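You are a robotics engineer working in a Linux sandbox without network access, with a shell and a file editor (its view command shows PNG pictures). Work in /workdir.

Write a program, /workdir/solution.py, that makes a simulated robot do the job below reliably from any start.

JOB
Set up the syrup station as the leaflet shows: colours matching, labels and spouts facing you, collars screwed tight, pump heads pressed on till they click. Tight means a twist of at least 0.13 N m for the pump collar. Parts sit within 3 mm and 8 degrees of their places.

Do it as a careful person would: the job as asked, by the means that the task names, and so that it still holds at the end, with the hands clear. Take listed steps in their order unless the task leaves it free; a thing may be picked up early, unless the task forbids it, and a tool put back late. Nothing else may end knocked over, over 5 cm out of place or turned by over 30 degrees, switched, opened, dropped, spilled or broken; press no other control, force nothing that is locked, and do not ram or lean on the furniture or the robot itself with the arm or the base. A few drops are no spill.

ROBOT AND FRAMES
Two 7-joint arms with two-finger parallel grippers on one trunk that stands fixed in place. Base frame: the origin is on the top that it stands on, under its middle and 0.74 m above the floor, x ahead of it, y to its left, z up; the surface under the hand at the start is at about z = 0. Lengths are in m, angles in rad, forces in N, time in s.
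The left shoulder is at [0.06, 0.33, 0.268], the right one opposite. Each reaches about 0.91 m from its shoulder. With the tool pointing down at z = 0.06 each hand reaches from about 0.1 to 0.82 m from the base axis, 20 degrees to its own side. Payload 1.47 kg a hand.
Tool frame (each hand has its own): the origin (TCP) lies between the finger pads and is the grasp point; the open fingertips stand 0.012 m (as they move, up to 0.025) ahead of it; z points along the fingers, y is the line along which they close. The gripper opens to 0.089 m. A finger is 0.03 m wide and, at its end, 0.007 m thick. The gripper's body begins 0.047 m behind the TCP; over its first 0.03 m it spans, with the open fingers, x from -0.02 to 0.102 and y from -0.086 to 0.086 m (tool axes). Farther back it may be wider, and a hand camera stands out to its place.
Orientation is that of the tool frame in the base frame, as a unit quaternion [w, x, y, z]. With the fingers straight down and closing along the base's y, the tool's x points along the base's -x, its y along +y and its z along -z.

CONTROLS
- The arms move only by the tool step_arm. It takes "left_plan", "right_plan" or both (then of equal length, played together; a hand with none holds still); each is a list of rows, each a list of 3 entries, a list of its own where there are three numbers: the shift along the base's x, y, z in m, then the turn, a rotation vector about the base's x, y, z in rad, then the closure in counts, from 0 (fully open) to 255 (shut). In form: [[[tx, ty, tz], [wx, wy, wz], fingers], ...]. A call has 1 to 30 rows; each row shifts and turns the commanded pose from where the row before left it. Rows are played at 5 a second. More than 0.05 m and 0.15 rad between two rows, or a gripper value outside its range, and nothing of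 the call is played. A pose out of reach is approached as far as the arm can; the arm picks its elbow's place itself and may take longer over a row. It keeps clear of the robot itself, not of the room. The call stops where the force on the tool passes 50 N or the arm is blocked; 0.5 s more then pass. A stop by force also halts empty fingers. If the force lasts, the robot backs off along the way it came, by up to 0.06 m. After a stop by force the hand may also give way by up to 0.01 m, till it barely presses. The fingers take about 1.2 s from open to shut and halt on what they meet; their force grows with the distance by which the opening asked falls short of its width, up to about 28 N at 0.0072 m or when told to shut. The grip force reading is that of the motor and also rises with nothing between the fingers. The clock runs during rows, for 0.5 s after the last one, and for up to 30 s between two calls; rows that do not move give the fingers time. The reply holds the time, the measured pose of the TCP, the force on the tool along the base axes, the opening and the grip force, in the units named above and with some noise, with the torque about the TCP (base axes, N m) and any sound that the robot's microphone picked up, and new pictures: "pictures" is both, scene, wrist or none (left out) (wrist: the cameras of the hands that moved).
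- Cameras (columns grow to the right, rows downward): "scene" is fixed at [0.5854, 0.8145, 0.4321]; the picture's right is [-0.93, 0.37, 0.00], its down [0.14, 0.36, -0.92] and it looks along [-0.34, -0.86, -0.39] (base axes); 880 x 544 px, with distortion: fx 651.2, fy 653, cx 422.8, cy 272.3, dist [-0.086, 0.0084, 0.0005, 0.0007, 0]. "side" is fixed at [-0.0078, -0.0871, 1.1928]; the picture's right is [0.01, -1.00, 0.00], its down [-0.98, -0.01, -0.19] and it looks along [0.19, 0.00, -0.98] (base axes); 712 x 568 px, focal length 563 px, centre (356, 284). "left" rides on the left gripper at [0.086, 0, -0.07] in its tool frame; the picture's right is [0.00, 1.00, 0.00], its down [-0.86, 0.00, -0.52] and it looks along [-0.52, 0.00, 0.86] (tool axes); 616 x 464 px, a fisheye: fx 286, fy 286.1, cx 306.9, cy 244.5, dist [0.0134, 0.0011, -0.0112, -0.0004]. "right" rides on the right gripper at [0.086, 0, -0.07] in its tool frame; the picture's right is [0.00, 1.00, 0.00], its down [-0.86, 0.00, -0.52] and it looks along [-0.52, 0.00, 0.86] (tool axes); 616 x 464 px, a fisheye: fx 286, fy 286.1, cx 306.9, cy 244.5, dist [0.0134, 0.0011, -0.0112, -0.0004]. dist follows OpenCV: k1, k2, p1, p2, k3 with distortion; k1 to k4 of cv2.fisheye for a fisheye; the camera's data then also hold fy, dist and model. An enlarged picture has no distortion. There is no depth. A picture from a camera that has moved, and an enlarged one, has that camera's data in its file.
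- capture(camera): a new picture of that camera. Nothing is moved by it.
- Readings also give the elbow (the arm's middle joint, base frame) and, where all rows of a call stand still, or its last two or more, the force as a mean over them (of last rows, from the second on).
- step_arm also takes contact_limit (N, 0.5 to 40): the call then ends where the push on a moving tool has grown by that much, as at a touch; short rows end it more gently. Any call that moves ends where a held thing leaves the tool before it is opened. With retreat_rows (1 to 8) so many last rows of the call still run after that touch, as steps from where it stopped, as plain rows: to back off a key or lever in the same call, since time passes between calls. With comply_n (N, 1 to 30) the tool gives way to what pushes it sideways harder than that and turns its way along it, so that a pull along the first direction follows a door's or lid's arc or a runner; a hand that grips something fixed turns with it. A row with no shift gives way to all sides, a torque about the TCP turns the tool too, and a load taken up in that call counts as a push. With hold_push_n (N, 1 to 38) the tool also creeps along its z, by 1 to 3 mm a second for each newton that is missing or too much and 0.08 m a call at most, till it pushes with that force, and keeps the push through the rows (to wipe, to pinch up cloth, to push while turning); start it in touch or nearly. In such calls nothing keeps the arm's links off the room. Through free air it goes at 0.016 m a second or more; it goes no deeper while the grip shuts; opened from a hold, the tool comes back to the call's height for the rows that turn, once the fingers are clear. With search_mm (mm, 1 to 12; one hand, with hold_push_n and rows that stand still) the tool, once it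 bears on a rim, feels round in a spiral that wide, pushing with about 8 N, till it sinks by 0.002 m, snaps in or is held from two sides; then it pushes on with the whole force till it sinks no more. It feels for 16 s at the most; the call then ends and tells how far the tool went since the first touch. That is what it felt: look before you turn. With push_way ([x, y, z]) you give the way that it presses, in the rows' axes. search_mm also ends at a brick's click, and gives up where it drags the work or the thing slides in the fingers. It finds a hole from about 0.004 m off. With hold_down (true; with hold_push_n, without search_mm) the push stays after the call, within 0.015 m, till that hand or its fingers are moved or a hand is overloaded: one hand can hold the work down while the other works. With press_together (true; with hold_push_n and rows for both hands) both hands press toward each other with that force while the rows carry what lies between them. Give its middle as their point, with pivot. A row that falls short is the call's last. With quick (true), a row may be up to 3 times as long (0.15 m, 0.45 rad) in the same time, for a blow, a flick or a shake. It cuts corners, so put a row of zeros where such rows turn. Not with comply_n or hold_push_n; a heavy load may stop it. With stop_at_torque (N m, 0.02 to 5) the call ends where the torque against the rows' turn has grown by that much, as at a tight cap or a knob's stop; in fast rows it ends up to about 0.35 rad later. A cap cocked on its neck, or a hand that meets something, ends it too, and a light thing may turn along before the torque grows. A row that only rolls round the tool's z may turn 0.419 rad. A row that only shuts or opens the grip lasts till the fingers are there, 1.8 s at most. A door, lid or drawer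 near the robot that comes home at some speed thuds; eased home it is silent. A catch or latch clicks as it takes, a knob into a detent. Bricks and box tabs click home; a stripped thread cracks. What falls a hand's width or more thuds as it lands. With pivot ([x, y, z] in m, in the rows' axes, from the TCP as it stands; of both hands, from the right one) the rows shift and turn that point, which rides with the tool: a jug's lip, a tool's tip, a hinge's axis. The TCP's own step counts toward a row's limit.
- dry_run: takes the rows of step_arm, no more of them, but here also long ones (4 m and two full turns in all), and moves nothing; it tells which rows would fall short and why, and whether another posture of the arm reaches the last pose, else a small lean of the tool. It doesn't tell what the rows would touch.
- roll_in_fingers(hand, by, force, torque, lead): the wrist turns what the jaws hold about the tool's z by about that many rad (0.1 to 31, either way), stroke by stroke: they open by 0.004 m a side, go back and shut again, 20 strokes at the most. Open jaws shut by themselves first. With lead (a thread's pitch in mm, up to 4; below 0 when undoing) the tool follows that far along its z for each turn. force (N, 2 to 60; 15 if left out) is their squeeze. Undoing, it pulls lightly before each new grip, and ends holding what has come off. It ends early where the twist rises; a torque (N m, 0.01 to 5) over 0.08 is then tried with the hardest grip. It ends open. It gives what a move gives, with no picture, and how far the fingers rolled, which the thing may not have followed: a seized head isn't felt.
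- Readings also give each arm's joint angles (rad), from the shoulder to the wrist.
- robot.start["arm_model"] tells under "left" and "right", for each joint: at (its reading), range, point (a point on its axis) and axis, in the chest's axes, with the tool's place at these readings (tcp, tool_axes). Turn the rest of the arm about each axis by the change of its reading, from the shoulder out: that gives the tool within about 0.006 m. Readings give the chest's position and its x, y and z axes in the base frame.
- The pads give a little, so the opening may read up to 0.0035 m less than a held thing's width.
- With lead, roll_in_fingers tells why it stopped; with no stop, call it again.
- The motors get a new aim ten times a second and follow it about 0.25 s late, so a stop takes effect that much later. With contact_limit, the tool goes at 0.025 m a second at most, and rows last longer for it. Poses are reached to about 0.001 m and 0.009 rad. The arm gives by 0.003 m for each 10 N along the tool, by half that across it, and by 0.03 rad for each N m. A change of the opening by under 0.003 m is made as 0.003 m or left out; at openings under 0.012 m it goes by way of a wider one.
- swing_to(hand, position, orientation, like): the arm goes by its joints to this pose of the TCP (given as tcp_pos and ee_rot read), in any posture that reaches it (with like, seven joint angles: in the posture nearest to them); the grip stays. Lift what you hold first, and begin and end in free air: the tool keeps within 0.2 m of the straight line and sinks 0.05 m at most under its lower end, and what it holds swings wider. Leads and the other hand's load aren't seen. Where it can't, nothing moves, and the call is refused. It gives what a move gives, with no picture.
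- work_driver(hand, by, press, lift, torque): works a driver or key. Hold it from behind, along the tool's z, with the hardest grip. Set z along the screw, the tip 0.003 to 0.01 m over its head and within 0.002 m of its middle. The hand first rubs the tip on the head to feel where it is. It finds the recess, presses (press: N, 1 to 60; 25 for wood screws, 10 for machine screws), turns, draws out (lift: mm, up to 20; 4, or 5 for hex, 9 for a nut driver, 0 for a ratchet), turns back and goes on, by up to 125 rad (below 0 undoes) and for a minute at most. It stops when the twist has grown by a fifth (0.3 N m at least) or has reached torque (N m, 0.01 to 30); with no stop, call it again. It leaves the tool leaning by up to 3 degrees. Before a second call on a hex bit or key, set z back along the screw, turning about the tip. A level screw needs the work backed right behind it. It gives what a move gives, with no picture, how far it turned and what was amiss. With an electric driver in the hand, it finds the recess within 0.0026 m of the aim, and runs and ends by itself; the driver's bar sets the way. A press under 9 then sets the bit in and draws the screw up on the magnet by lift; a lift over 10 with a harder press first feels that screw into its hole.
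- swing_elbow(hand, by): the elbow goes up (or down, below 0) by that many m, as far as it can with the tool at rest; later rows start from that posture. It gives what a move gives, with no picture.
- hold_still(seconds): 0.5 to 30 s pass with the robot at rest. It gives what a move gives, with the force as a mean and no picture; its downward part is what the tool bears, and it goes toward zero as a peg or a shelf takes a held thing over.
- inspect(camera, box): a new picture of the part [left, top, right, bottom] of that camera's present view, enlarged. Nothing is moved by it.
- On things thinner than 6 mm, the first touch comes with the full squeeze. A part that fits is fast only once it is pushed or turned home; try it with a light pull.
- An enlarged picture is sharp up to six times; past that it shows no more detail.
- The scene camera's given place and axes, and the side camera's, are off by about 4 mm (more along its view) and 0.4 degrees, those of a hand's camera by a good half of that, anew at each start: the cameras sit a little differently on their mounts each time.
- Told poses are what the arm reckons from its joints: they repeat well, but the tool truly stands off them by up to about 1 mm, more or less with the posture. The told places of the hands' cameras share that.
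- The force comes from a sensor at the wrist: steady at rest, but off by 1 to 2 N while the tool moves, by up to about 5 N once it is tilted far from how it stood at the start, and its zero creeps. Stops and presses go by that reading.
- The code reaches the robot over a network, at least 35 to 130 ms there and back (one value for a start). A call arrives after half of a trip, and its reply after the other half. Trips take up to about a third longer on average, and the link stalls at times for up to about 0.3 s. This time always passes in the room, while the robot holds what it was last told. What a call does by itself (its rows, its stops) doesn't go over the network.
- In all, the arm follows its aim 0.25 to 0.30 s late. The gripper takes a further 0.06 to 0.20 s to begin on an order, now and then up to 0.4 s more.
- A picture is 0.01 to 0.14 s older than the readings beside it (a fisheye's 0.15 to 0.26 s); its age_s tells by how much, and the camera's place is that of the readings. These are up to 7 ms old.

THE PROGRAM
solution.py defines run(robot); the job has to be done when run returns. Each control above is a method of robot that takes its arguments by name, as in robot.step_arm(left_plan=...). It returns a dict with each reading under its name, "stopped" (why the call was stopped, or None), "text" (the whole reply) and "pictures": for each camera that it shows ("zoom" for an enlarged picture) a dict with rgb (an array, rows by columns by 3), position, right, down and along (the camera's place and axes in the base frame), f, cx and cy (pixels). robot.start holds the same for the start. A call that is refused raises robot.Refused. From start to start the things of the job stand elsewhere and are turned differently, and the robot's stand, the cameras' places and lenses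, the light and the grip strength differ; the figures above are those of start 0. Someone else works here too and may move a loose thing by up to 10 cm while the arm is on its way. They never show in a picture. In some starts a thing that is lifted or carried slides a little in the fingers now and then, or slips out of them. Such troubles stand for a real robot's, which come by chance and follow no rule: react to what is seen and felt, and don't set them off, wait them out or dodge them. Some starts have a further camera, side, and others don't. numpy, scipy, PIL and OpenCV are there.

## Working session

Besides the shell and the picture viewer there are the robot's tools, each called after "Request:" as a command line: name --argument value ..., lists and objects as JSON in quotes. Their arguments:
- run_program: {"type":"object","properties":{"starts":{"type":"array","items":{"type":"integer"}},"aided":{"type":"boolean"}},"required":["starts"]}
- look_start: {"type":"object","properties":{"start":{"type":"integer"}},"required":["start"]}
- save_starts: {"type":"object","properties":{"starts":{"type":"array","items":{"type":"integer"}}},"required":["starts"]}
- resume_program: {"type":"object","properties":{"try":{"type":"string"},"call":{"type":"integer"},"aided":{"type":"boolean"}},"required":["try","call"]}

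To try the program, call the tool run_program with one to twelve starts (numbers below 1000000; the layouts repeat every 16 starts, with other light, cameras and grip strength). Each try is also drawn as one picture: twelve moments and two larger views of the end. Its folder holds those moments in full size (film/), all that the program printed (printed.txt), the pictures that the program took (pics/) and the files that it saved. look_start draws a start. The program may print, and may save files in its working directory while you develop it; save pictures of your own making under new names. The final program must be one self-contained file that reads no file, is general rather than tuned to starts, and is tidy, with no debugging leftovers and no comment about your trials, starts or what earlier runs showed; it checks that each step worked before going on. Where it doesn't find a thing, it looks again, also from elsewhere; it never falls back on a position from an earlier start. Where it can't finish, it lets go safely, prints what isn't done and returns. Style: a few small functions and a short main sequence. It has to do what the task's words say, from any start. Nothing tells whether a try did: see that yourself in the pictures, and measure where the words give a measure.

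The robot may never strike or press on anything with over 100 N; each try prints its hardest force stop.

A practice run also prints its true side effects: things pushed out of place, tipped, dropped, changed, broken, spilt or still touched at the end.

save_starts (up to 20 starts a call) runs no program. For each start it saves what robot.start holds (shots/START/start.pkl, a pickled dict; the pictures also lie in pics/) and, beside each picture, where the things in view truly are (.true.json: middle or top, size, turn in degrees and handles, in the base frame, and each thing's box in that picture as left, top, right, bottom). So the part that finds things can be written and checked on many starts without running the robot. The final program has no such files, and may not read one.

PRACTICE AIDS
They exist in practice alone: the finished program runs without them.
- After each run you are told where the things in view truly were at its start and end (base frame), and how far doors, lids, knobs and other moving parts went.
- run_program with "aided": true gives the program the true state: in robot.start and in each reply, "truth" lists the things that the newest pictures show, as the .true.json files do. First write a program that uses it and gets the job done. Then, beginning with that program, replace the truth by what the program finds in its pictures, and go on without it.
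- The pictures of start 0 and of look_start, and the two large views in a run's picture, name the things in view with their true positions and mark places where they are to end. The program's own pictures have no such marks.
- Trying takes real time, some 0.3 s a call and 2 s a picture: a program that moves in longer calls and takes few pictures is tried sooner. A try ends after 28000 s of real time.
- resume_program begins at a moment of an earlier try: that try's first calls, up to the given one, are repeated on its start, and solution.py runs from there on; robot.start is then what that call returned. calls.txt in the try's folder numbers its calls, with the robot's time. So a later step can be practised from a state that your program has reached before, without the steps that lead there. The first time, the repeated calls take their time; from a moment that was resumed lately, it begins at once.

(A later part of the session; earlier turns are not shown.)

View /workdir/dev/t.png

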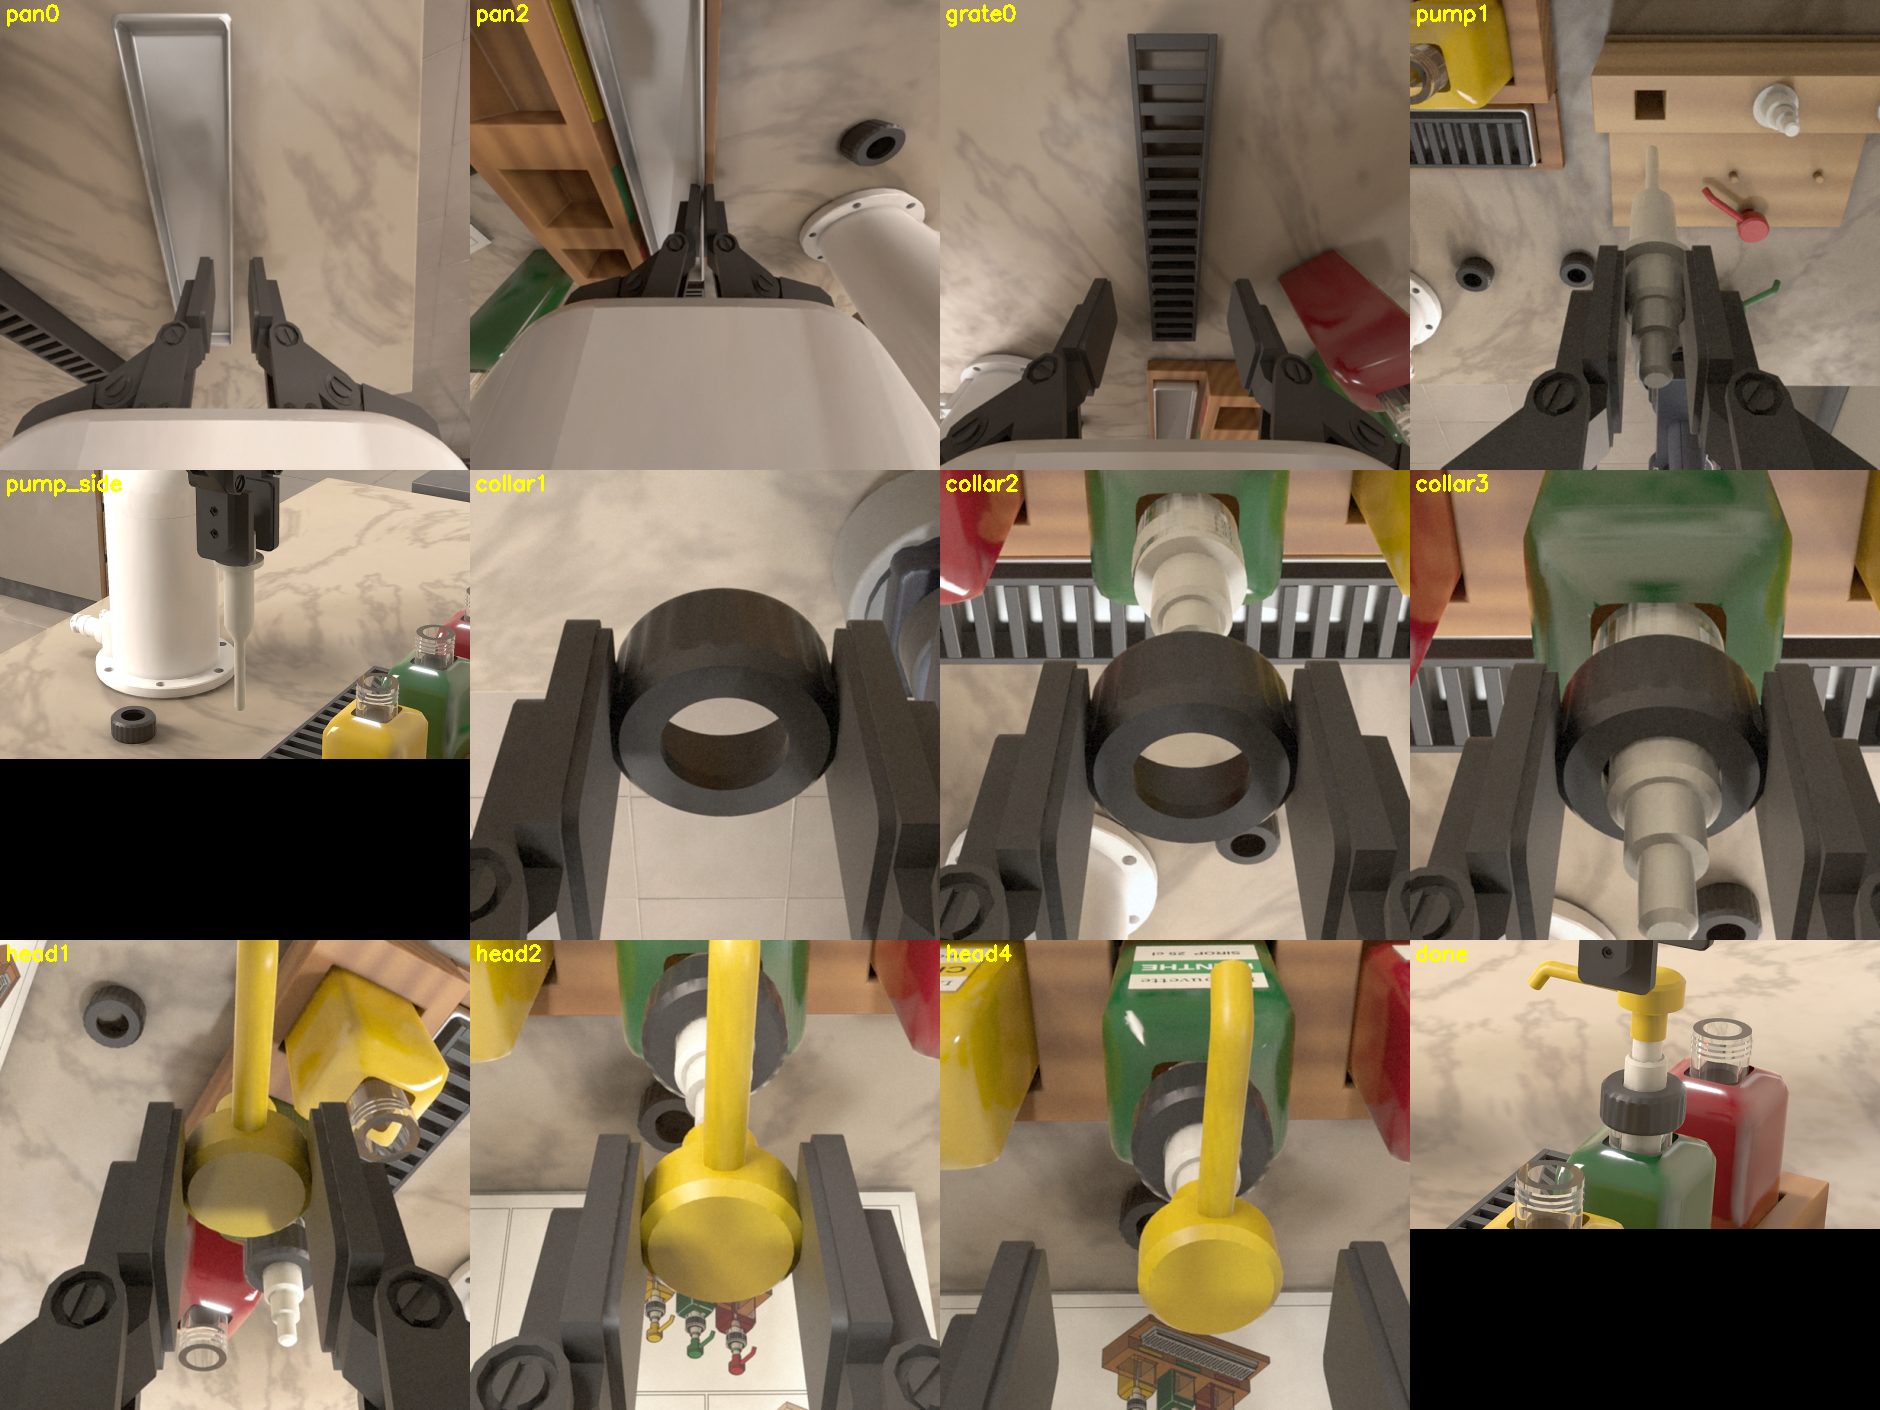

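```bash
cd /workdir; ls; ls src dev; wc -l src/*.py
```

```text
dev
pics
runs
shots
solution.py
src
start0
dev:
build.sh
common.py
data.py
fake.py
fitrack.py
lib0.py
lib1.py
m0.png
m1.png
m2.png
m3.png
model14.py
plan.py
t.png
t_fit.py
t_survey.py
t_swing.py
viz.py

src:
1_geometry.py
2_arm.py
3_things.py
4_view.py
6_scene.py
  123 src/1_geometry.py
  161 src/2_arm.py
   47 src/3_things.py
  146 src/4_view.py
  103 src/6_scene.py
  580 total
```

```bash
cd /workdir; cat src/1_geometry.py src/2_arm.py
```

```text
"""Sets up the syrup station: pan, grate, bottles, pumps, collars and heads, in the leaflet's order.

Poses are 4 x 4 matrices in the base frame. A part's own frame has its origin under its middle and,
once it is in its place, the rack's axes: x to the back, y to the left, z up.
"""
from functools import cache, cached_property
from itertools import pairwise, product

import cv2
import numpy as np
from scipy.ndimage import maximum_filter
from scipy.spatial import ConvexHull
from scipy.spatial.transform import Rotation


class Failed(Exception):
    """A step did not work."""


# ---------------------------------------------------------------- geometry

def pose(x=0.0, y=0.0, z=0.0, yaw=0.0, pitch=0.0, roll=0.0):
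    T = np.eye(4)
    T[:3, :3] = Rotation.from_euler("ZYX", [yaw, pitch, roll]).as_matrix()
    T[:3, 3] = x, y, z
    return T


def nudge(step):
    """The pose that shifts by step[:3] and turns by the rotation vector step[3:]."""
    T = np.eye(4)
    T[:3, :3] = Rotation.from_rotvec(step[3:]).as_matrix()
    T[:3, 3] = step[:3]
    return T


def downward(x, y, z, yaw, pitch=0.0):
    """A tool pose with the fingers down and the camera looking along yaw; pitch tips the fingers that way."""
    return pose(x, y, z, yaw, np.pi - pitch)


def raised(T, height):
    return pose(z=height) @ T


def heading(T):
    return np.arctan2(T[1, 0], T[0, 0])


def apply(T, points):
    return points @ np.swapaxes(T[..., :3, :3], -1, -2) + T[..., None, :3, 3]


inverse = np.linalg.inv
norm = np.linalg.norm


class Solid:
    """A box between two corners (mm), its upright edges rounded off and its bottom and top edges bevelled."""

    def __init__(self, low, high, radius=0, at=np.eye(4), bevels=(0, 0)):
        self.low, self.high, self.radius, self.bevels = np.array(low, float), np.array(high, float), radius, bevels
        self.at = at
        self.half = (self.high - self.low) / 2000
        self.frame = at @ np.block([[np.eye(3), (self.low + self.high)[:, None] / 2000], [0, 0, 0, 1]])

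    def moved(self, T):
        return Solid(self.low, self.high, self.radius, T @ self.at, self.bevels)

    def local(self, points):
        return (points - self.frame[:3, 3]) @ self.frame[:3, :3]

    def distance(self, points):
        radius = self.radius / 1000
        x, y, z = np.moveaxis(np.abs(self.local(points)) - self.half + [radius, radius, 0], -1, 0)
        side = np.hypot(np.maximum(x, 0), np.maximum(y, 0)) + np.minimum(np.maximum(x, y), 0) - radius
        return np.hypot(np.maximum(side, 0), np.maximum(z, 0)) + np.minimum(np.maximum(side, z), 0)

    def hides(self, points, eye):
        """Which of the points lie in or behind it, seen from the eye."""
        start = self.local(eye)
        ray = self.local(points) - start + 1e-12
        a, b = (-self.half - start) / ray, (self.half - start) / ray
        enter, leave = np.minimum(a, b).max(-1), np.maximum(a, b).min(-1)
        return (enter < leave) & (enter < 1) & (leave > 0)

    def ring(self, height, inset=0):
        """Points round it at this height (mm), anticlockwise and this far in from its sides."""
        radius = max(self.radius - inset, 0.01) / 1000
        angles = np.pi / 2 * (np.arange(4)[:, None] + np.linspace(0.02, 0.98, 12 if self.radius else 1)).ravel()
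        ways = np.c_[np.cos(angles), np.sin(angles)]
        flat = np.sign(ways) * (self.half[:2] - inset / 1000 - radius) + radius * ways
        return apply(self.frame, np.c_[flat, np.full(len(flat), (height - self.low[2]) / 1000 - self.half[2])])

    def corners(self):
        (bottom, top), (under, over) = (self.low[2], self.high[2]), self.bevels
        return np.vstack([self.ring(bottom, under), self.ring(bottom + under), self.ring(top - over), self.ring(top, over)])

    def skin(self, spacing=0.012):
        """Points spread over its surface."""
        axes = [np.linspace(-h, h, int(np.ceil(2 * h / spacing)) + 1) for h in self.half]
        grid = np.array(list(product(*axes)))
        grid = grid[np.isclose(np.abs(grid), self.half).any(1)]
        core = np.clip(grid[:, :2], self.radius / 1000 - self.half[:2], self.half[:2] - self.radius / 1000)
        bulge = grid[:, :2] - core
        grid[:, :2] = core + bulge * np.minimum(1, self.radius / 1000 / (norm(bulge, axis=1, keepdims=True) + 1e-12))
        return apply(self.frame, grid)


def cylinder(radius, bottom, top, at=np.eye(4), bevels=(0, 0)):
    return Solid((-radius, -radius, bottom), (radius, radius, top), radius, at, bevels)


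def gap(points, solids, limit=0.1):
    """The distance from each point to the nearest solid, up to the limit."""
    nearest = np.full(points.shape[:-1], limit)
    flat = points.reshape(-1, 3)
    low, high = flat.min(0, initial=9), flat.max(0, initial=-9)
    for solid in solids:
        centre = solid.frame[:3, 3]
        if norm(centre - np.clip(centre, low, high)) < norm(solid.half) + limit:
            nearest = np.minimum(nearest, solid.distance(points))
    return nearest


# ---------------------------------------------------------------- arms

OPEN = 0.0888
SHOULDERS = {"left": np.array([0.06, 0.33]), "right": np.array([0.06, -0.33])}
MAST = [cylinder(48, 0, 90), Solid((-90, -28, 88), (78, 28, 115)), cylinder(20, 0, 900, pose(z=0.1, pitch=-0.25))]
COLUMNS = [cylinder(*size, pose(*at)) for at in SHOULDERS.values() for size in ((64, 0, 9), (50, 0, 170), (75, 170, 330))]
PLUGS = [Solid((-95, -30, 0), (-40, 30, 60), 10, pose(*at)) for at in SHOULDERS.values()]


def fingertip(width):
    """How far the fingertips stand ahead of the TCP at this opening."""
    return np.interp(width, [0, 0.028, 0.052, 0.07, OPEN], [0.025, 0.0245, 0.022, 0.018, 0.012])


def hand_solids(width):
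    """The gripper in the tool frame: four finger pieces, then linkage, body and camera."""
    w, tip = width * 500, fingertip(width) * 1000
    fingers = [Solid((-15, min(s * w, s * (w + thick)), tip - back), (15, max(s * w, s * (w + thick)), tip - front))
               for s in (-1, 1) for thick, back, front in ((7, 12.5, 0), (12.5, 52, 12.5))]
    links = [Solid((-12, min(s * w, s * (w + 28)), tip - 68), (12, max(s * w, s * (w + 28)), tip - 52)) for s in (-1, 1)]
    return fingers + links + [Solid((-8, -55 - 0.7 * w, tip - 100), (8, 55 + 0.7 * w, tip - 68)),
                              Solid((-29, -52, -150), (29, 52, -47), 15), Solid((-60, -20, -135), (-29, 20, -88)),
                              Solid((29, -6, -140), (72, 6, -100)), Solid((72, -17, -107), (110, 17, -58))]


@cache
def hand_skin(width):
    return np.vstack([solid.skin() for solid in hand_solids(width)])


class Arm:
    """One arm: its kinematics and its moves."""

    GIRTH = np.array([0.07] * 4 + [0.055] * 6 + [0.045] * 3)

    def __init__(self, robot, side):
        self.robot, self.side = robot, side
        model = {key: np.array(value) for key, value in robot.start["arm_model"][side].items()}
        self.zero, self.limits, self.axes = model["at"], model["range"], model["axis"]
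        self.points = model["point"] + robot.start["chest position"]
        self.home = np.eye(4)
        self.home[:3] = np.c_[model["tool_axes"].T, model["tcp"] + robot.start["chest position"]]
        self.twists = np.zeros((7, 4, 4))
        self.twists[:, :3, :3] = np.cross(np.eye(3), self.axes[:, None])
        self.twists[:, :3, 3] = np.cross(self.points, self.axes)
        self.closure, self.load, self.grasp = 0, None, None
        self.read(robot.start)
        self.aim = self.tool
        self.lens = robot.start["pictures"][side]
        self.mount = inverse(self.tool) @ camera_pose(self.lens)

    def forward(self, joints):
        """Tool poses, joint places and joint axes for rows of joint angles."""
        T, places, axes = np.tile(np.eye(4), (len(joints), 1, 1)), [], []
        for twist, point, axis, angle in zip(self.twists, self.points, self.axes, (joints - self.zero).T):
            places.append(T[:, :3, :3] @ point + T[:, :3, 3])
            axes.append(T[:, :3, :3] @ axis)
            angle = angle[:, None, None]
            T = T @ (np.eye(4) + np.sin(angle) * twist + (1 - np.cos(angle)) * (twist @ twist))
        return T @ self.home, np.stack(places, 1), np.stack(axes, 1)

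    def posture(self, tools, swivel):
        """Rough joint angles for these tool poses, with the elbow up and swung aside by the swivel."""
        joints = np.tile([0, 0, swivel, 1.9, 0, 1.2, 0], (len(tools), 1))
        x, y = (tools[:, :2, 3] - SHOULDERS[self.side]).T
        joints[:, 0] = np.arctan2(y, x) * np.sign(self.axes[0, 2]) - swivel
        turn = inverse(self.forward(joints)[0]) @ tools
        roll = np.arctan2(turn[:, 1, 0] - turn[:, 0, 1], turn[:, 0, 0] + turn[:, 1, 1])
        joints[:, 6] = roll * np.sign(self.axes[6] @ self.home[:3, 2])
        return joints

    def solve(self, tools, joints):
        """Joint angles for tool poses, near the given ones, and how far they keep from their ends (-1: out of reach)."""
        joints = joints.copy()
        for _ in range(20):
            T, places, axes = self.forward(joints)
            error = np.c_[tools[:, :3, 3] - T[:, :3, 3], 0.15 * np.cross(T[:, :3, :3], tools[:, :3, :3], axis=1).sum(2)]
            J = np.concatenate([np.cross(axes, T[:, None, :3, 3] - places), 0.3 * axes], 2)
            J[:, 2] = 0
            step = (J @ np.linalg.solve(J.swapaxes(1, 2) @ J + 1e-4 * np.eye(6), error[..., None]))[..., 0]
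            joints += step / np.maximum(1, np.abs(step).max(1, keepdims=True) / 0.4)
        joints[:, 6] = (joints[:, 6] + np.pi) % (2 * np.pi) - np.pi
        slack = np.minimum(joints - self.limits[:, 0], self.limits[:, 1] - joints)
        slack[:, 3] = np.minimum(slack[:, 3], joints[:, 3] - 0.55)  # the elbow is straight a little below this
        return joints, np.where(norm(error, axis=1) < 3e-4, slack.min(1), -1)

    def spine(self, joints):
        """Points along the upper arm, forearm and wrist; GIRTH holds the arm's radius at each."""
        T, places, _ = self.forward(joints)
        shoulder, elbow, wrist, bend = (places[:, k, None] for k in (1, 3, 5, 6))
        flange = apply(T, np.array([[0, 0, -0.17]]))
        return np.concatenate([shoulder + np.linspace(0.25, 1, 4)[:, None] * (elbow - shoulder),
                               elbow + np.linspace(1 / 6, 1, 6)[:, None] * (wrist - elbow),
                               flange + np.linspace(0, 1, 3)[:, None] * (bend - flange + 0.06 * -T[:, None, :3, 2])], 1)

    def hand(self):
        return [solid.moved(self.tool) for solid in hand_solids(self.width)]

    def blinds(self):
        """What of this arm its own camera can't see through."""
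        return self.hand()[:-2] + self.links()[:-3]

    def links(self):
        return [cylinder(radius, -radius, radius, pose(*point))
                for point, radius in zip(self.spine(self.joints[None])[0], 1000 * self.GIRTH)]

    def gaps(self, joints, skin, obstacles):
        """How far points on the tool, and the links, keep from the obstacles, for rows of joint angles."""
        links = gap(self.spine(joints), obstacles, 0.12) - self.GIRTH
        return np.c_[gap(apply(self.forward(joints)[0], skin), obstacles, 0.05), links[:, 2:]]

    def read(self, reply):
        self.tool = np.eye(4)
        self.tool[:3, :3] = Rotation.from_quat(np.roll(reply[f"{self.side}_ee_rot"], -1)).as_matrix()
        self.tool[:3, 3] = reply[f"{self.side}_tcp_pos"]
        self.joints = np.array(reply[f"{self.side}_joint angles"])
        self.width = reply[f"{self.side}_gripper_width"]
        self.force = np.array(reply[f"{self.side}_contact_force"])
        if self.load:
            self.load.pose = self.tool @ self.grasp
        return reply

    def rows_to(self, target, step, turn=0.12):
        shift = target[:3, 3] - self.aim[:3, 3]
        spin = Rotation.from_matrix(target[:3, :3] @ self.aim[:3, :3].T).as_rotvec()
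        count = max(1, int(np.ceil(max(norm(shift) / step, norm(spin) / turn))))
        return [[(shift / count).tolist(), (spin / count).tolist(), self.closure]] * count

    def play(self, rows, **options):
        return self.read(self.robot.step_arm(**{f"{self.side}_plan": rows}, **options))

    def move(self, target, step=0.03, **options):
        """Goes straight to the pose, step metres a row. Tells whether it got there."""
        rows = self.rows_to(target, step)
        for first in range(0, len(rows), 30):
            reply = self.play(rows[first:first + 30], **options)
            if reply["stopped"] or "out of reach" in reply["text"]:
                self.aim = self.tool
                return False
        self.aim = target
        return True

    def swing(self, joints):
        target = self.forward(joints[None])[0][0]
        reply = self.read(self.robot.swing_to(
            hand=self.side, position=target[:3, 3].tolist(), like=joints.tolist(),
            orientation=np.roll(Rotation.from_matrix(target[:3, :3]).as_quat(), 1).tolist()))
        self.aim = self.tool if reply["stopped"] else target
        if reply["stopped"]:
            raise Failed(f"the {self.side} arm was stopped on its way: {reply['stopped']}")

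    def jaws(self, width):
        self.closure = int(np.clip(round(255 * (1 - width / OPEN)), 0, 255))
        self.play([[[0, 0, 0], [0, 0, 0], self.closure]])

    def settle(self):
        self.read(self.robot.hold_still(seconds=0.5))
```

```bash
cd /workdir; cat src/3_things.py src/4_view.py src/6_scene.py
```

```text
# ---------------------------------------------------------------- the things of the job

COLOURS = ("red", "green", "yellow")
POCKETS = [pose(0.0353, y, 0.010) for y in (0.088, 0, -0.088)]
RECESS = pose(-0.044, 0, 0.010)
HOLDERS = [pose(0.0655, y, 0.100) for y in (0.075, 0, -0.075)]
SHAPES = {
    "rack": [Solid((-78, -140, 0), (78, 140, 16)), Solid((-8, -140, 0), (78, 140, 42))],
    "stand": [Solid((-87.5, -110, 0), (87.5, 110, 10)), Solid((47, -110, 10), (84, 110, 100))]
    + [cylinder(3, 10, 19, pose(-0.031, y)) for y in (-0.075, 0, 0.075)],
    "leaflet": [Solid((-1, -210, 0), (1, 210, 306), at=pose(-0.0965, pitch=0.524)),
                Solid((-45, -210, 0), (97, 210, 85)), Solid((5, -210, 0), (70, 210, 175))],
    "pan": [Solid((-26, -120, 0), (26, 120, 16))],
    "grate": [Solid((-22, -116, 0), (22, 116, 20))],
    "bottle": [Solid((-28, -28, 0), (28, 28, 101), 6, bevels=(2, 13)), cylinder(13.5, 101, 122)],
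    "pump": [cylinder(13.5, 0, 4), cylinder(9, 4, 18), cylinder(6, 18, 29), cylinder(4, 29, 39), cylinder(3, -88, 0)],
    "collar": [cylinder(17.75, 0, 17, bevels=(0.5, 1))],
    "head": [cylinder(14, 13, 27, bevels=(1, 1)), cylinder(7.25, 0, 13), cylinder(3.5, -50, -13, pose(z=0.02, pitch=np.pi / 2))],
}
OUTLINED = {"rack": 2, "stand": 2, "leaflet": 1, "pan": 0, "grate": 1, "bottle": 1, "pump": 4, "collar": 1, "head": 3}
RIMS = {
    "rack": [Solid((-29.1, -29.1, 0), (29.1, 29.1, 32), at=pocket) for pocket in POCKETS]
    + [Solid((-27, -121.6, 0), (27, 121.6, 6), at=RECESS), Solid((-8, -140, 0), (78, 140, 42))],
    "pan": [Solid((-26, -120, 0), (26, 120, 16))],
}
TONES = {"rack": "wood", "stand": "wood", "leaflet": "white", "pan": "lines", "grate": "dark", "pump": "white", "collar": "dark"}


class Thing:
    def __init__(self, kind, colour=None):
        self.kind, self.colour, self.tone = kind, colour, colour or TONES[kind]
        self.pose, self.placed = None, False

    def __str__(self):
        return f"{self.colour} {self.kind}" if self.colour else self.kind

    def solids(self):
        return [] if self.pose is None else [solid.moved(self.pose) for solid in SHAPES[self.kind]]

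    def middle(self):
        return self.solids()[0].frame[:3, 3]


def skin_of(solids):
    return np.vstack([solid.skin() for solid in solids])


# ---------------------------------------------------------------- pictures

def camera_pose(picture):
    T = np.eye(4)
    T[:3] = np.array([picture[key] for key in ("right", "down", "along", "position")]).T
    return T


class View:
    """A picture of a hand's camera, the camera's pose, and the solids that block its sight."""

    def __init__(self, picture, camera, blinds, mount=None):
        self.picture, self.camera, self.blinds = picture, camera, blinds
        self.mount = camera if mount is None else mount
        self.eye = camera[:3, 3]
        self.size = np.array(picture["rgb"].shape[1::-1])

    def project(self, points):
        lens, local = self.picture, (points - self.eye) @ self.camera[:3, :3]
        if lens.get("model") == "fisheye":
            reach = np.hypot(local[..., :1], local[..., 1:2]) + 1e-9
            angle = np.arctan2(reach, local[..., 2:])
            flat = local[..., :2] / reach * angle * np.polyval([*lens["dist"][::-1], 1], np.minimum(angle, 1.2) ** 2)
        else:
            flat = local[..., :2] / np.maximum(local[..., 2:], 1e-3)
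        return flat * [lens["f"], lens.get("fy", lens["f"])] + [lens["cx"], lens["cy"]]

    def shows(self, points, others=()):
        """Which points lie inside the picture with nothing known in front of them."""
        pixels, rays = self.project(points), points - self.eye
        seen = ((pixels > 3) & (pixels < self.size - 3)).all(-1) & (rays @ self.mount[:3, 2] > 0.52 * norm(rays, axis=-1))
        for solid in [*self.blinds, *others]:
            seen[seen] = ~solid.hides(points[seen], self.eye)
        return seen

    @cached_property
    def rgb(self):
        return cv2.GaussianBlur(self.picture["rgb"].astype(np.float32), (0, 0), 0.8)

    @cache
    def tone(self, name):
        """How much each pixel looks like this tone; 0.3 and more above the surroundings is a clear likeness."""
        red, green, blue = np.moveaxis(np.log(self.rgb + 8), 2, 0)
        warm, sallow = red - green - 0.18, green - blue - 0.19
        if name == "lines":
            return np.minimum(norm(np.gradient(green), axis=0) * 12, 1)
        tones = {"red": warm - sallow, "green": np.minimum(-warm, sallow - warm), "yellow": sallow - 2 * np.abs(warm)}
        coloured = np.clip(np.max(list(tones.values()), 0) - 0.15, 0, 0.3)
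        if name == "wood":
            return np.clip(2.5 * (warm + sallow), 0, 0.7) * (1 - coloured / 0.3)
        if name == "dark":
            return -np.maximum(red, green) - 2 * coloured
        return 1.5 * blue - 0.5 * red if name == "white" else np.clip(tones[name] - 0.1, 0, 0.6)


def sample(image, pixels):
    return cv2.remap(image, (pixels - 0.5).astype(np.float32), None, cv2.INTER_LINEAR, borderMode=cv2.BORDER_REPLICATE)


def trace(polygon, spacing):
    """Evenly spaced points round a closed polygon, and its direction at each."""
    sides = np.roll(polygon, -1, 0) - polygon
    lengths = norm(sides, axis=1)
    stops = np.arange(spacing / 2, lengths.sum(), spacing)
    side = np.searchsorted(np.cumsum(lengths), stops)
    ways = sides[side] / lengths[side, None]
    return polygon[side] + ways * (stops - np.cumsum(lengths)[side] + lengths[side])[:, None], ways


def outline(view, kind, T):
    """Points along the lines that a thing at pose T shows, the lines' directions, and which ones bound its silhouette."""
    solids = [solid.moved(T) for solid in SHAPES[kind]]
    spacing = max(norm(solids[0].half) / 25, 0.0012)
    flatten = lambda points: (local := (points - view.eye) @ view.camera[:3, :3])[:, :2] / np.maximum(local[:, 2:], 0.01)
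    clouds = [solid.corners() for solid in solids[:OUTLINED[kind]]]
    hulls = [ConvexHull(flatten(cloud), qhull_options="QJ") for cloud in clouds]
    lines = []
    for cloud, hull in zip(clouds, hulls):
        points, ways = trace(cloud[hull.vertices], spacing)
        free = np.ones(len(points), bool)
        for other in hulls:
            free &= other is hull or (np.c_[flatten(points), free] @ other.equations.T).max(1) > 0.002
        lines.append((points[free], ways[free], free[free]))
    for rim in RIMS.get(kind, ()):
        points, ways = trace(rim.moved(T).ring(rim.high[2])[::-1], spacing)
        free = view.shows(points + 0.001 * T[:3, 2], solids)
        lines.append((points[free], ways[free], ~free[free]))
    return [np.concatenate(column) for column in zip(*lines)]


def edges(view, thing, T, reach, others):
    """Looks across each line of the outline for an edge. Gives points, normals, edge pixels, and how clear the edges are."""
    points, ways, outer = outline(view, thing.kind, T)
    seen = view.shows(points, others)
    points, ways, outer = points[seen], ways[seen], outer[seen]
    if not len(points):
        raise Failed(f"the {thing} is not in view")
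    pixels = view.project(points)
    normals = (view.project(points + 1e-4 * ways) - pixels)[:, ::-1] * [1, -1]
    normals /= norm(normals, axis=1, keepdims=True) + 1e-12
    span = max(2.0, reach * view.picture["f"] / norm(T[:3, 3] - view.eye))
    steps = np.arange(-np.ceil(span) - 3, np.ceil(span) + 3.1, 0.5)
    probes = pixels[:, None] + steps[:, None] * normals[:, None]
    rgb, tone = sample(view.rgb, probes), sample(view.tone(thing.tone), probes)
    change = norm(rgb[:, 8:-4] - rgb[:, 4:-8], axis=2) / (norm(rgb[:, 8:-4] + rgb[:, 4:-8], axis=2) / 2 + 20)
    strength = np.sqrt(change) * np.where(outer[:, None], np.clip((tone[:, :-12] - tone[:, 12:]) / 0.25, 0, 1), 1)
    peak = (change >= maximum_filter(change, (1, 5))) * strength * np.exp(-0.5 * (steps[6:-6] / span) ** 2)
    best, rows = peak[:, 1:-1].argmax(1) + 1, np.arange(len(points))
    before, at, after = (change[rows, best + k] for k in (-1, 0, 1))
    offsets = steps[6:-6][best] + 0.25 * np.clip((after - before) / (2 * at - before - after + 1e-6), -1, 1)
    clear = np.clip((strength[rows, best] - 0.15) / 0.15, 0, 1) * (peak[rows, best] > 0)
    return apply(inverse(T), points), normals, pixels + offsets[:, None] * normals, clear


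def fit(views, thing, start, freedom, others=(), reach=0.008, pivot=None, slop=np.zeros(6)):
    """Moves a thing from its start pose till its outline lies on the pictures' edges.

    freedom is the scatter of its pose along and about the pivot's axes, slop that of the camera on its mount.
    Gives the pose, the share of its outline that was found, and the correction of the mount.
    """
    pivot = pose(*start[:3, 3]) if pivot is None else pivot
    scatter, state = np.r_[freedom, slop], np.zeros(12)

    def posed(state, view):
        shift = view.mount @ inverse(nudge((state * scatter)[6:])) @ inverse(view.mount)
        return shift @ pivot @ nudge((state * scatter)[:6]) @ inverse(pivot) @ start

    def misses(state):
        return np.concatenate([((view.project(apply(posed(state, view), points)) - pixels) * normals).sum(1)
                               for view, (points, normals, pixels, _) in zip(views, found)])

    pixel = norm(start[:3, 3] - views[0].eye) / views[0].picture["f"]
    for span in np.geomspace(reach, 0.001, 6):
        found = [edges(view, thing, posed(state, view), span, others) for view in views]
        clear, tolerance = np.concatenate([entry[3] for entry in found]), max(span / 3 / pixel, 0.8)
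        for _ in range(3):
            miss = misses(state)
            slopes = np.array([misses(state + 1e-3 * unit) - miss if size else 0 * miss
                               for unit, size in zip(np.eye(12), scatter)]) / 1e-3
            weights = clear / (1 + (miss / tolerance) ** 2) ** 2 / tolerance ** 2 / 4
            state -= np.linalg.solve(slopes * weights @ slopes.T + np.eye(12), slopes * weights @ miss + state)
    share = np.mean(clear * (np.abs(misses(state)) < max(1.0, 0.0007 / pixel)))
    step = state * scatter
    return pivot @ nudge(step[:6]) @ inverse(pivot) @ start, share, nudge(step[6:])


# ---------------------------------------------------------------- the room and the ways through it

TABLE = Solid((-2000, -2000, -200), (2000, 2000, 0))
BOUNDS = [Solid((430, -2000, 0), (900, 2000, 2000)),
          Solid((-2000, 870, 0), (900, 1400, 2000)), Solid((-2000, -1400, 0), (900, -870, 2000))]


class Scene:
    """What is known of the room: the two arms and the things of the job."""

    def __init__(self, robot):
        self.robot = robot
        self.arms = [Arm(robot, side) for side in SHOULDERS]
        self.things = [Thing(kind) for kind in ("rack", "stand", "leaflet", "pan", "grate") + ("pump", "collar") * 3]
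        self.things += [Thing(kind, colour) for kind in ("bottle", "head") for colour in COLOURS]
        self.rack, self.stand, self.leaflet, self.pan, self.grate = self.things[:5]

    def other(self, arm):
        return self.arms[arm is self.arms[0]]

    def solids(self, but=()):
        return [solid for thing in self.things if thing not in but for solid in thing.solids()]

    def fixtures(self):
        """The table, the robot's trunk, and the bounds round the rack that the arms keep within."""
        bounds = [] if self.rack.pose is None else [solid.moved(self.rack.pose) for solid in BOUNDS]
        return [TABLE, *MAST, *COLUMNS, *PLUGS, *bounds]

    def obstacles(self, arm, but=()):
        other = self.other(arm)
        return self.fixtures() + other.links() + other.hand() + self.solids([arm.load, *but])

    def blinds(self, arm):
        return MAST + COLUMNS + PLUGS + arm.blinds() + self.other(arm).hand() + self.other(arm).links()


def outer_skin(arm):
    """Points on the hand and on what it holds, in the tool frame."""
    held = [apply(arm.grasp, skin_of(SHAPES[arm.load.kind]))] if arm.load else []
    return np.vstack([hand_skin(round(arm.width, 3))] + held)


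def routes(arm, goal):
    """Lists of joint angles that lead to the goal, the shortest first: straight, or rising and folding in to turn."""
    yield [goal]
    ends = np.array([arm.joints, goal])
    ways = []
    for radius, height, roll in product((1.0, 0.35, 0.21), (0.0, 0.36, 0.5), (None, *ends[:, 6], -2.2, 2.2)):
        seeds = ends.copy()
        seeds[:, 6] = ends[:, 6] if roll is None else roll
        tools = arm.forward(seeds)[0]
        reach = tools[:, :2, 3] - SHOULDERS[arm.side]
        tools[:, :2, 3] -= reach * np.maximum(0, 1 - radius / norm(reach, axis=1, keepdims=True))
        tools[:, 2, 3] = np.maximum(tools[:, 2, 3] + 0.06, height)
        stops, slack = arm.solve(tools, seeds)
        ways += [[*stops[used], goal] for used in ([0], [1], [0, 1]) if slack[used].min() > 0.02]
    yield from sorted(ways, key=lambda way: norm(np.diff([ends[0], *way], axis=0) * [3, 3, 1, 3, 1, 1, 1], axis=1).sum())


def subdivide(way, step):
    return np.vstack([np.linspace(a, b, int(np.abs((b - a) * [1, 1, 1, 1, 1, 1, 0.4]).max() / step) + 2)[1:]
                      for a, b in pairwise(way)])


def travel(scene, arm, goal):
    """Takes the arm through free air to these joint angles, an open bottle upright. Tells whether it found a way."""
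    skin, obstacles, refusals = outer_skin(arm)[::3], scene.obstacles(arm), 0
    here, there = arm.gaps(np.array([arm.joints, goal]), skin, obstacles).min(1)
    for way in routes(arm, goal) if there > 0 else ():
        samples = subdivide([arm.joints, *way], 0.04)
        if arm.load and arm.load.kind == "bottle" and (arm.forward(samples)[0] @ arm.grasp)[:, 2, 2].min() < 0.95:
            continue
        stretches = np.array_split(samples, len(samples) // 8 + 1)
        if all(arm.gaps(stretch, skin, obstacles).min() > min(here, there, 0.025) - 0.003 for stretch in stretches):
            try:
                for joints in subdivide([arm.joints, *way], 1.3):
                    arm.swing(joints)
                return True
            except scene.robot.Refused:
                refusals += 1
                if refusals == 3:
                    break
    return False


def park(scene, arm):
    """Holds the hand high and out to its own side, with the upper arm upright."""
    postures = np.array([[-angle, 0, 0, 0.85, 0, 2.45, 1.9] for angle in np.radians([90, 60, 30, 0])])
    free = postures[arm.gaps(postures, outer_skin(arm), scene.fixtures()).min(1) > 0.025]
    if not any(norm(joints - arm.joints) < 0.3 for joints in free) and not any(travel(scene, arm, joints) for joints in free):
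        raise Failed(f"the {arm.side} arm can't make room")


def viewpoints(scene, arm, height=0.36):
    """Joint angles and camera poses from which this hand can look over the table."""
    tools = np.array([downward(x, y, height, yaw) for x, y, yaw in product(
        np.arange(-0.1, 0.6, 0.12), np.arange(-0.66, 0.67, 0.12), np.arange(8) * np.pi / 4)])
    joints, slack = arm.solve(tools, arm.posture(tools, 0))
    free = slack > 0.25
    free[free] = arm.gaps(joints[free], hand_skin(OPEN)[::5], scene.obstacles(arm)).min(1) > 0.04
    return joints[free], tools[free]
```

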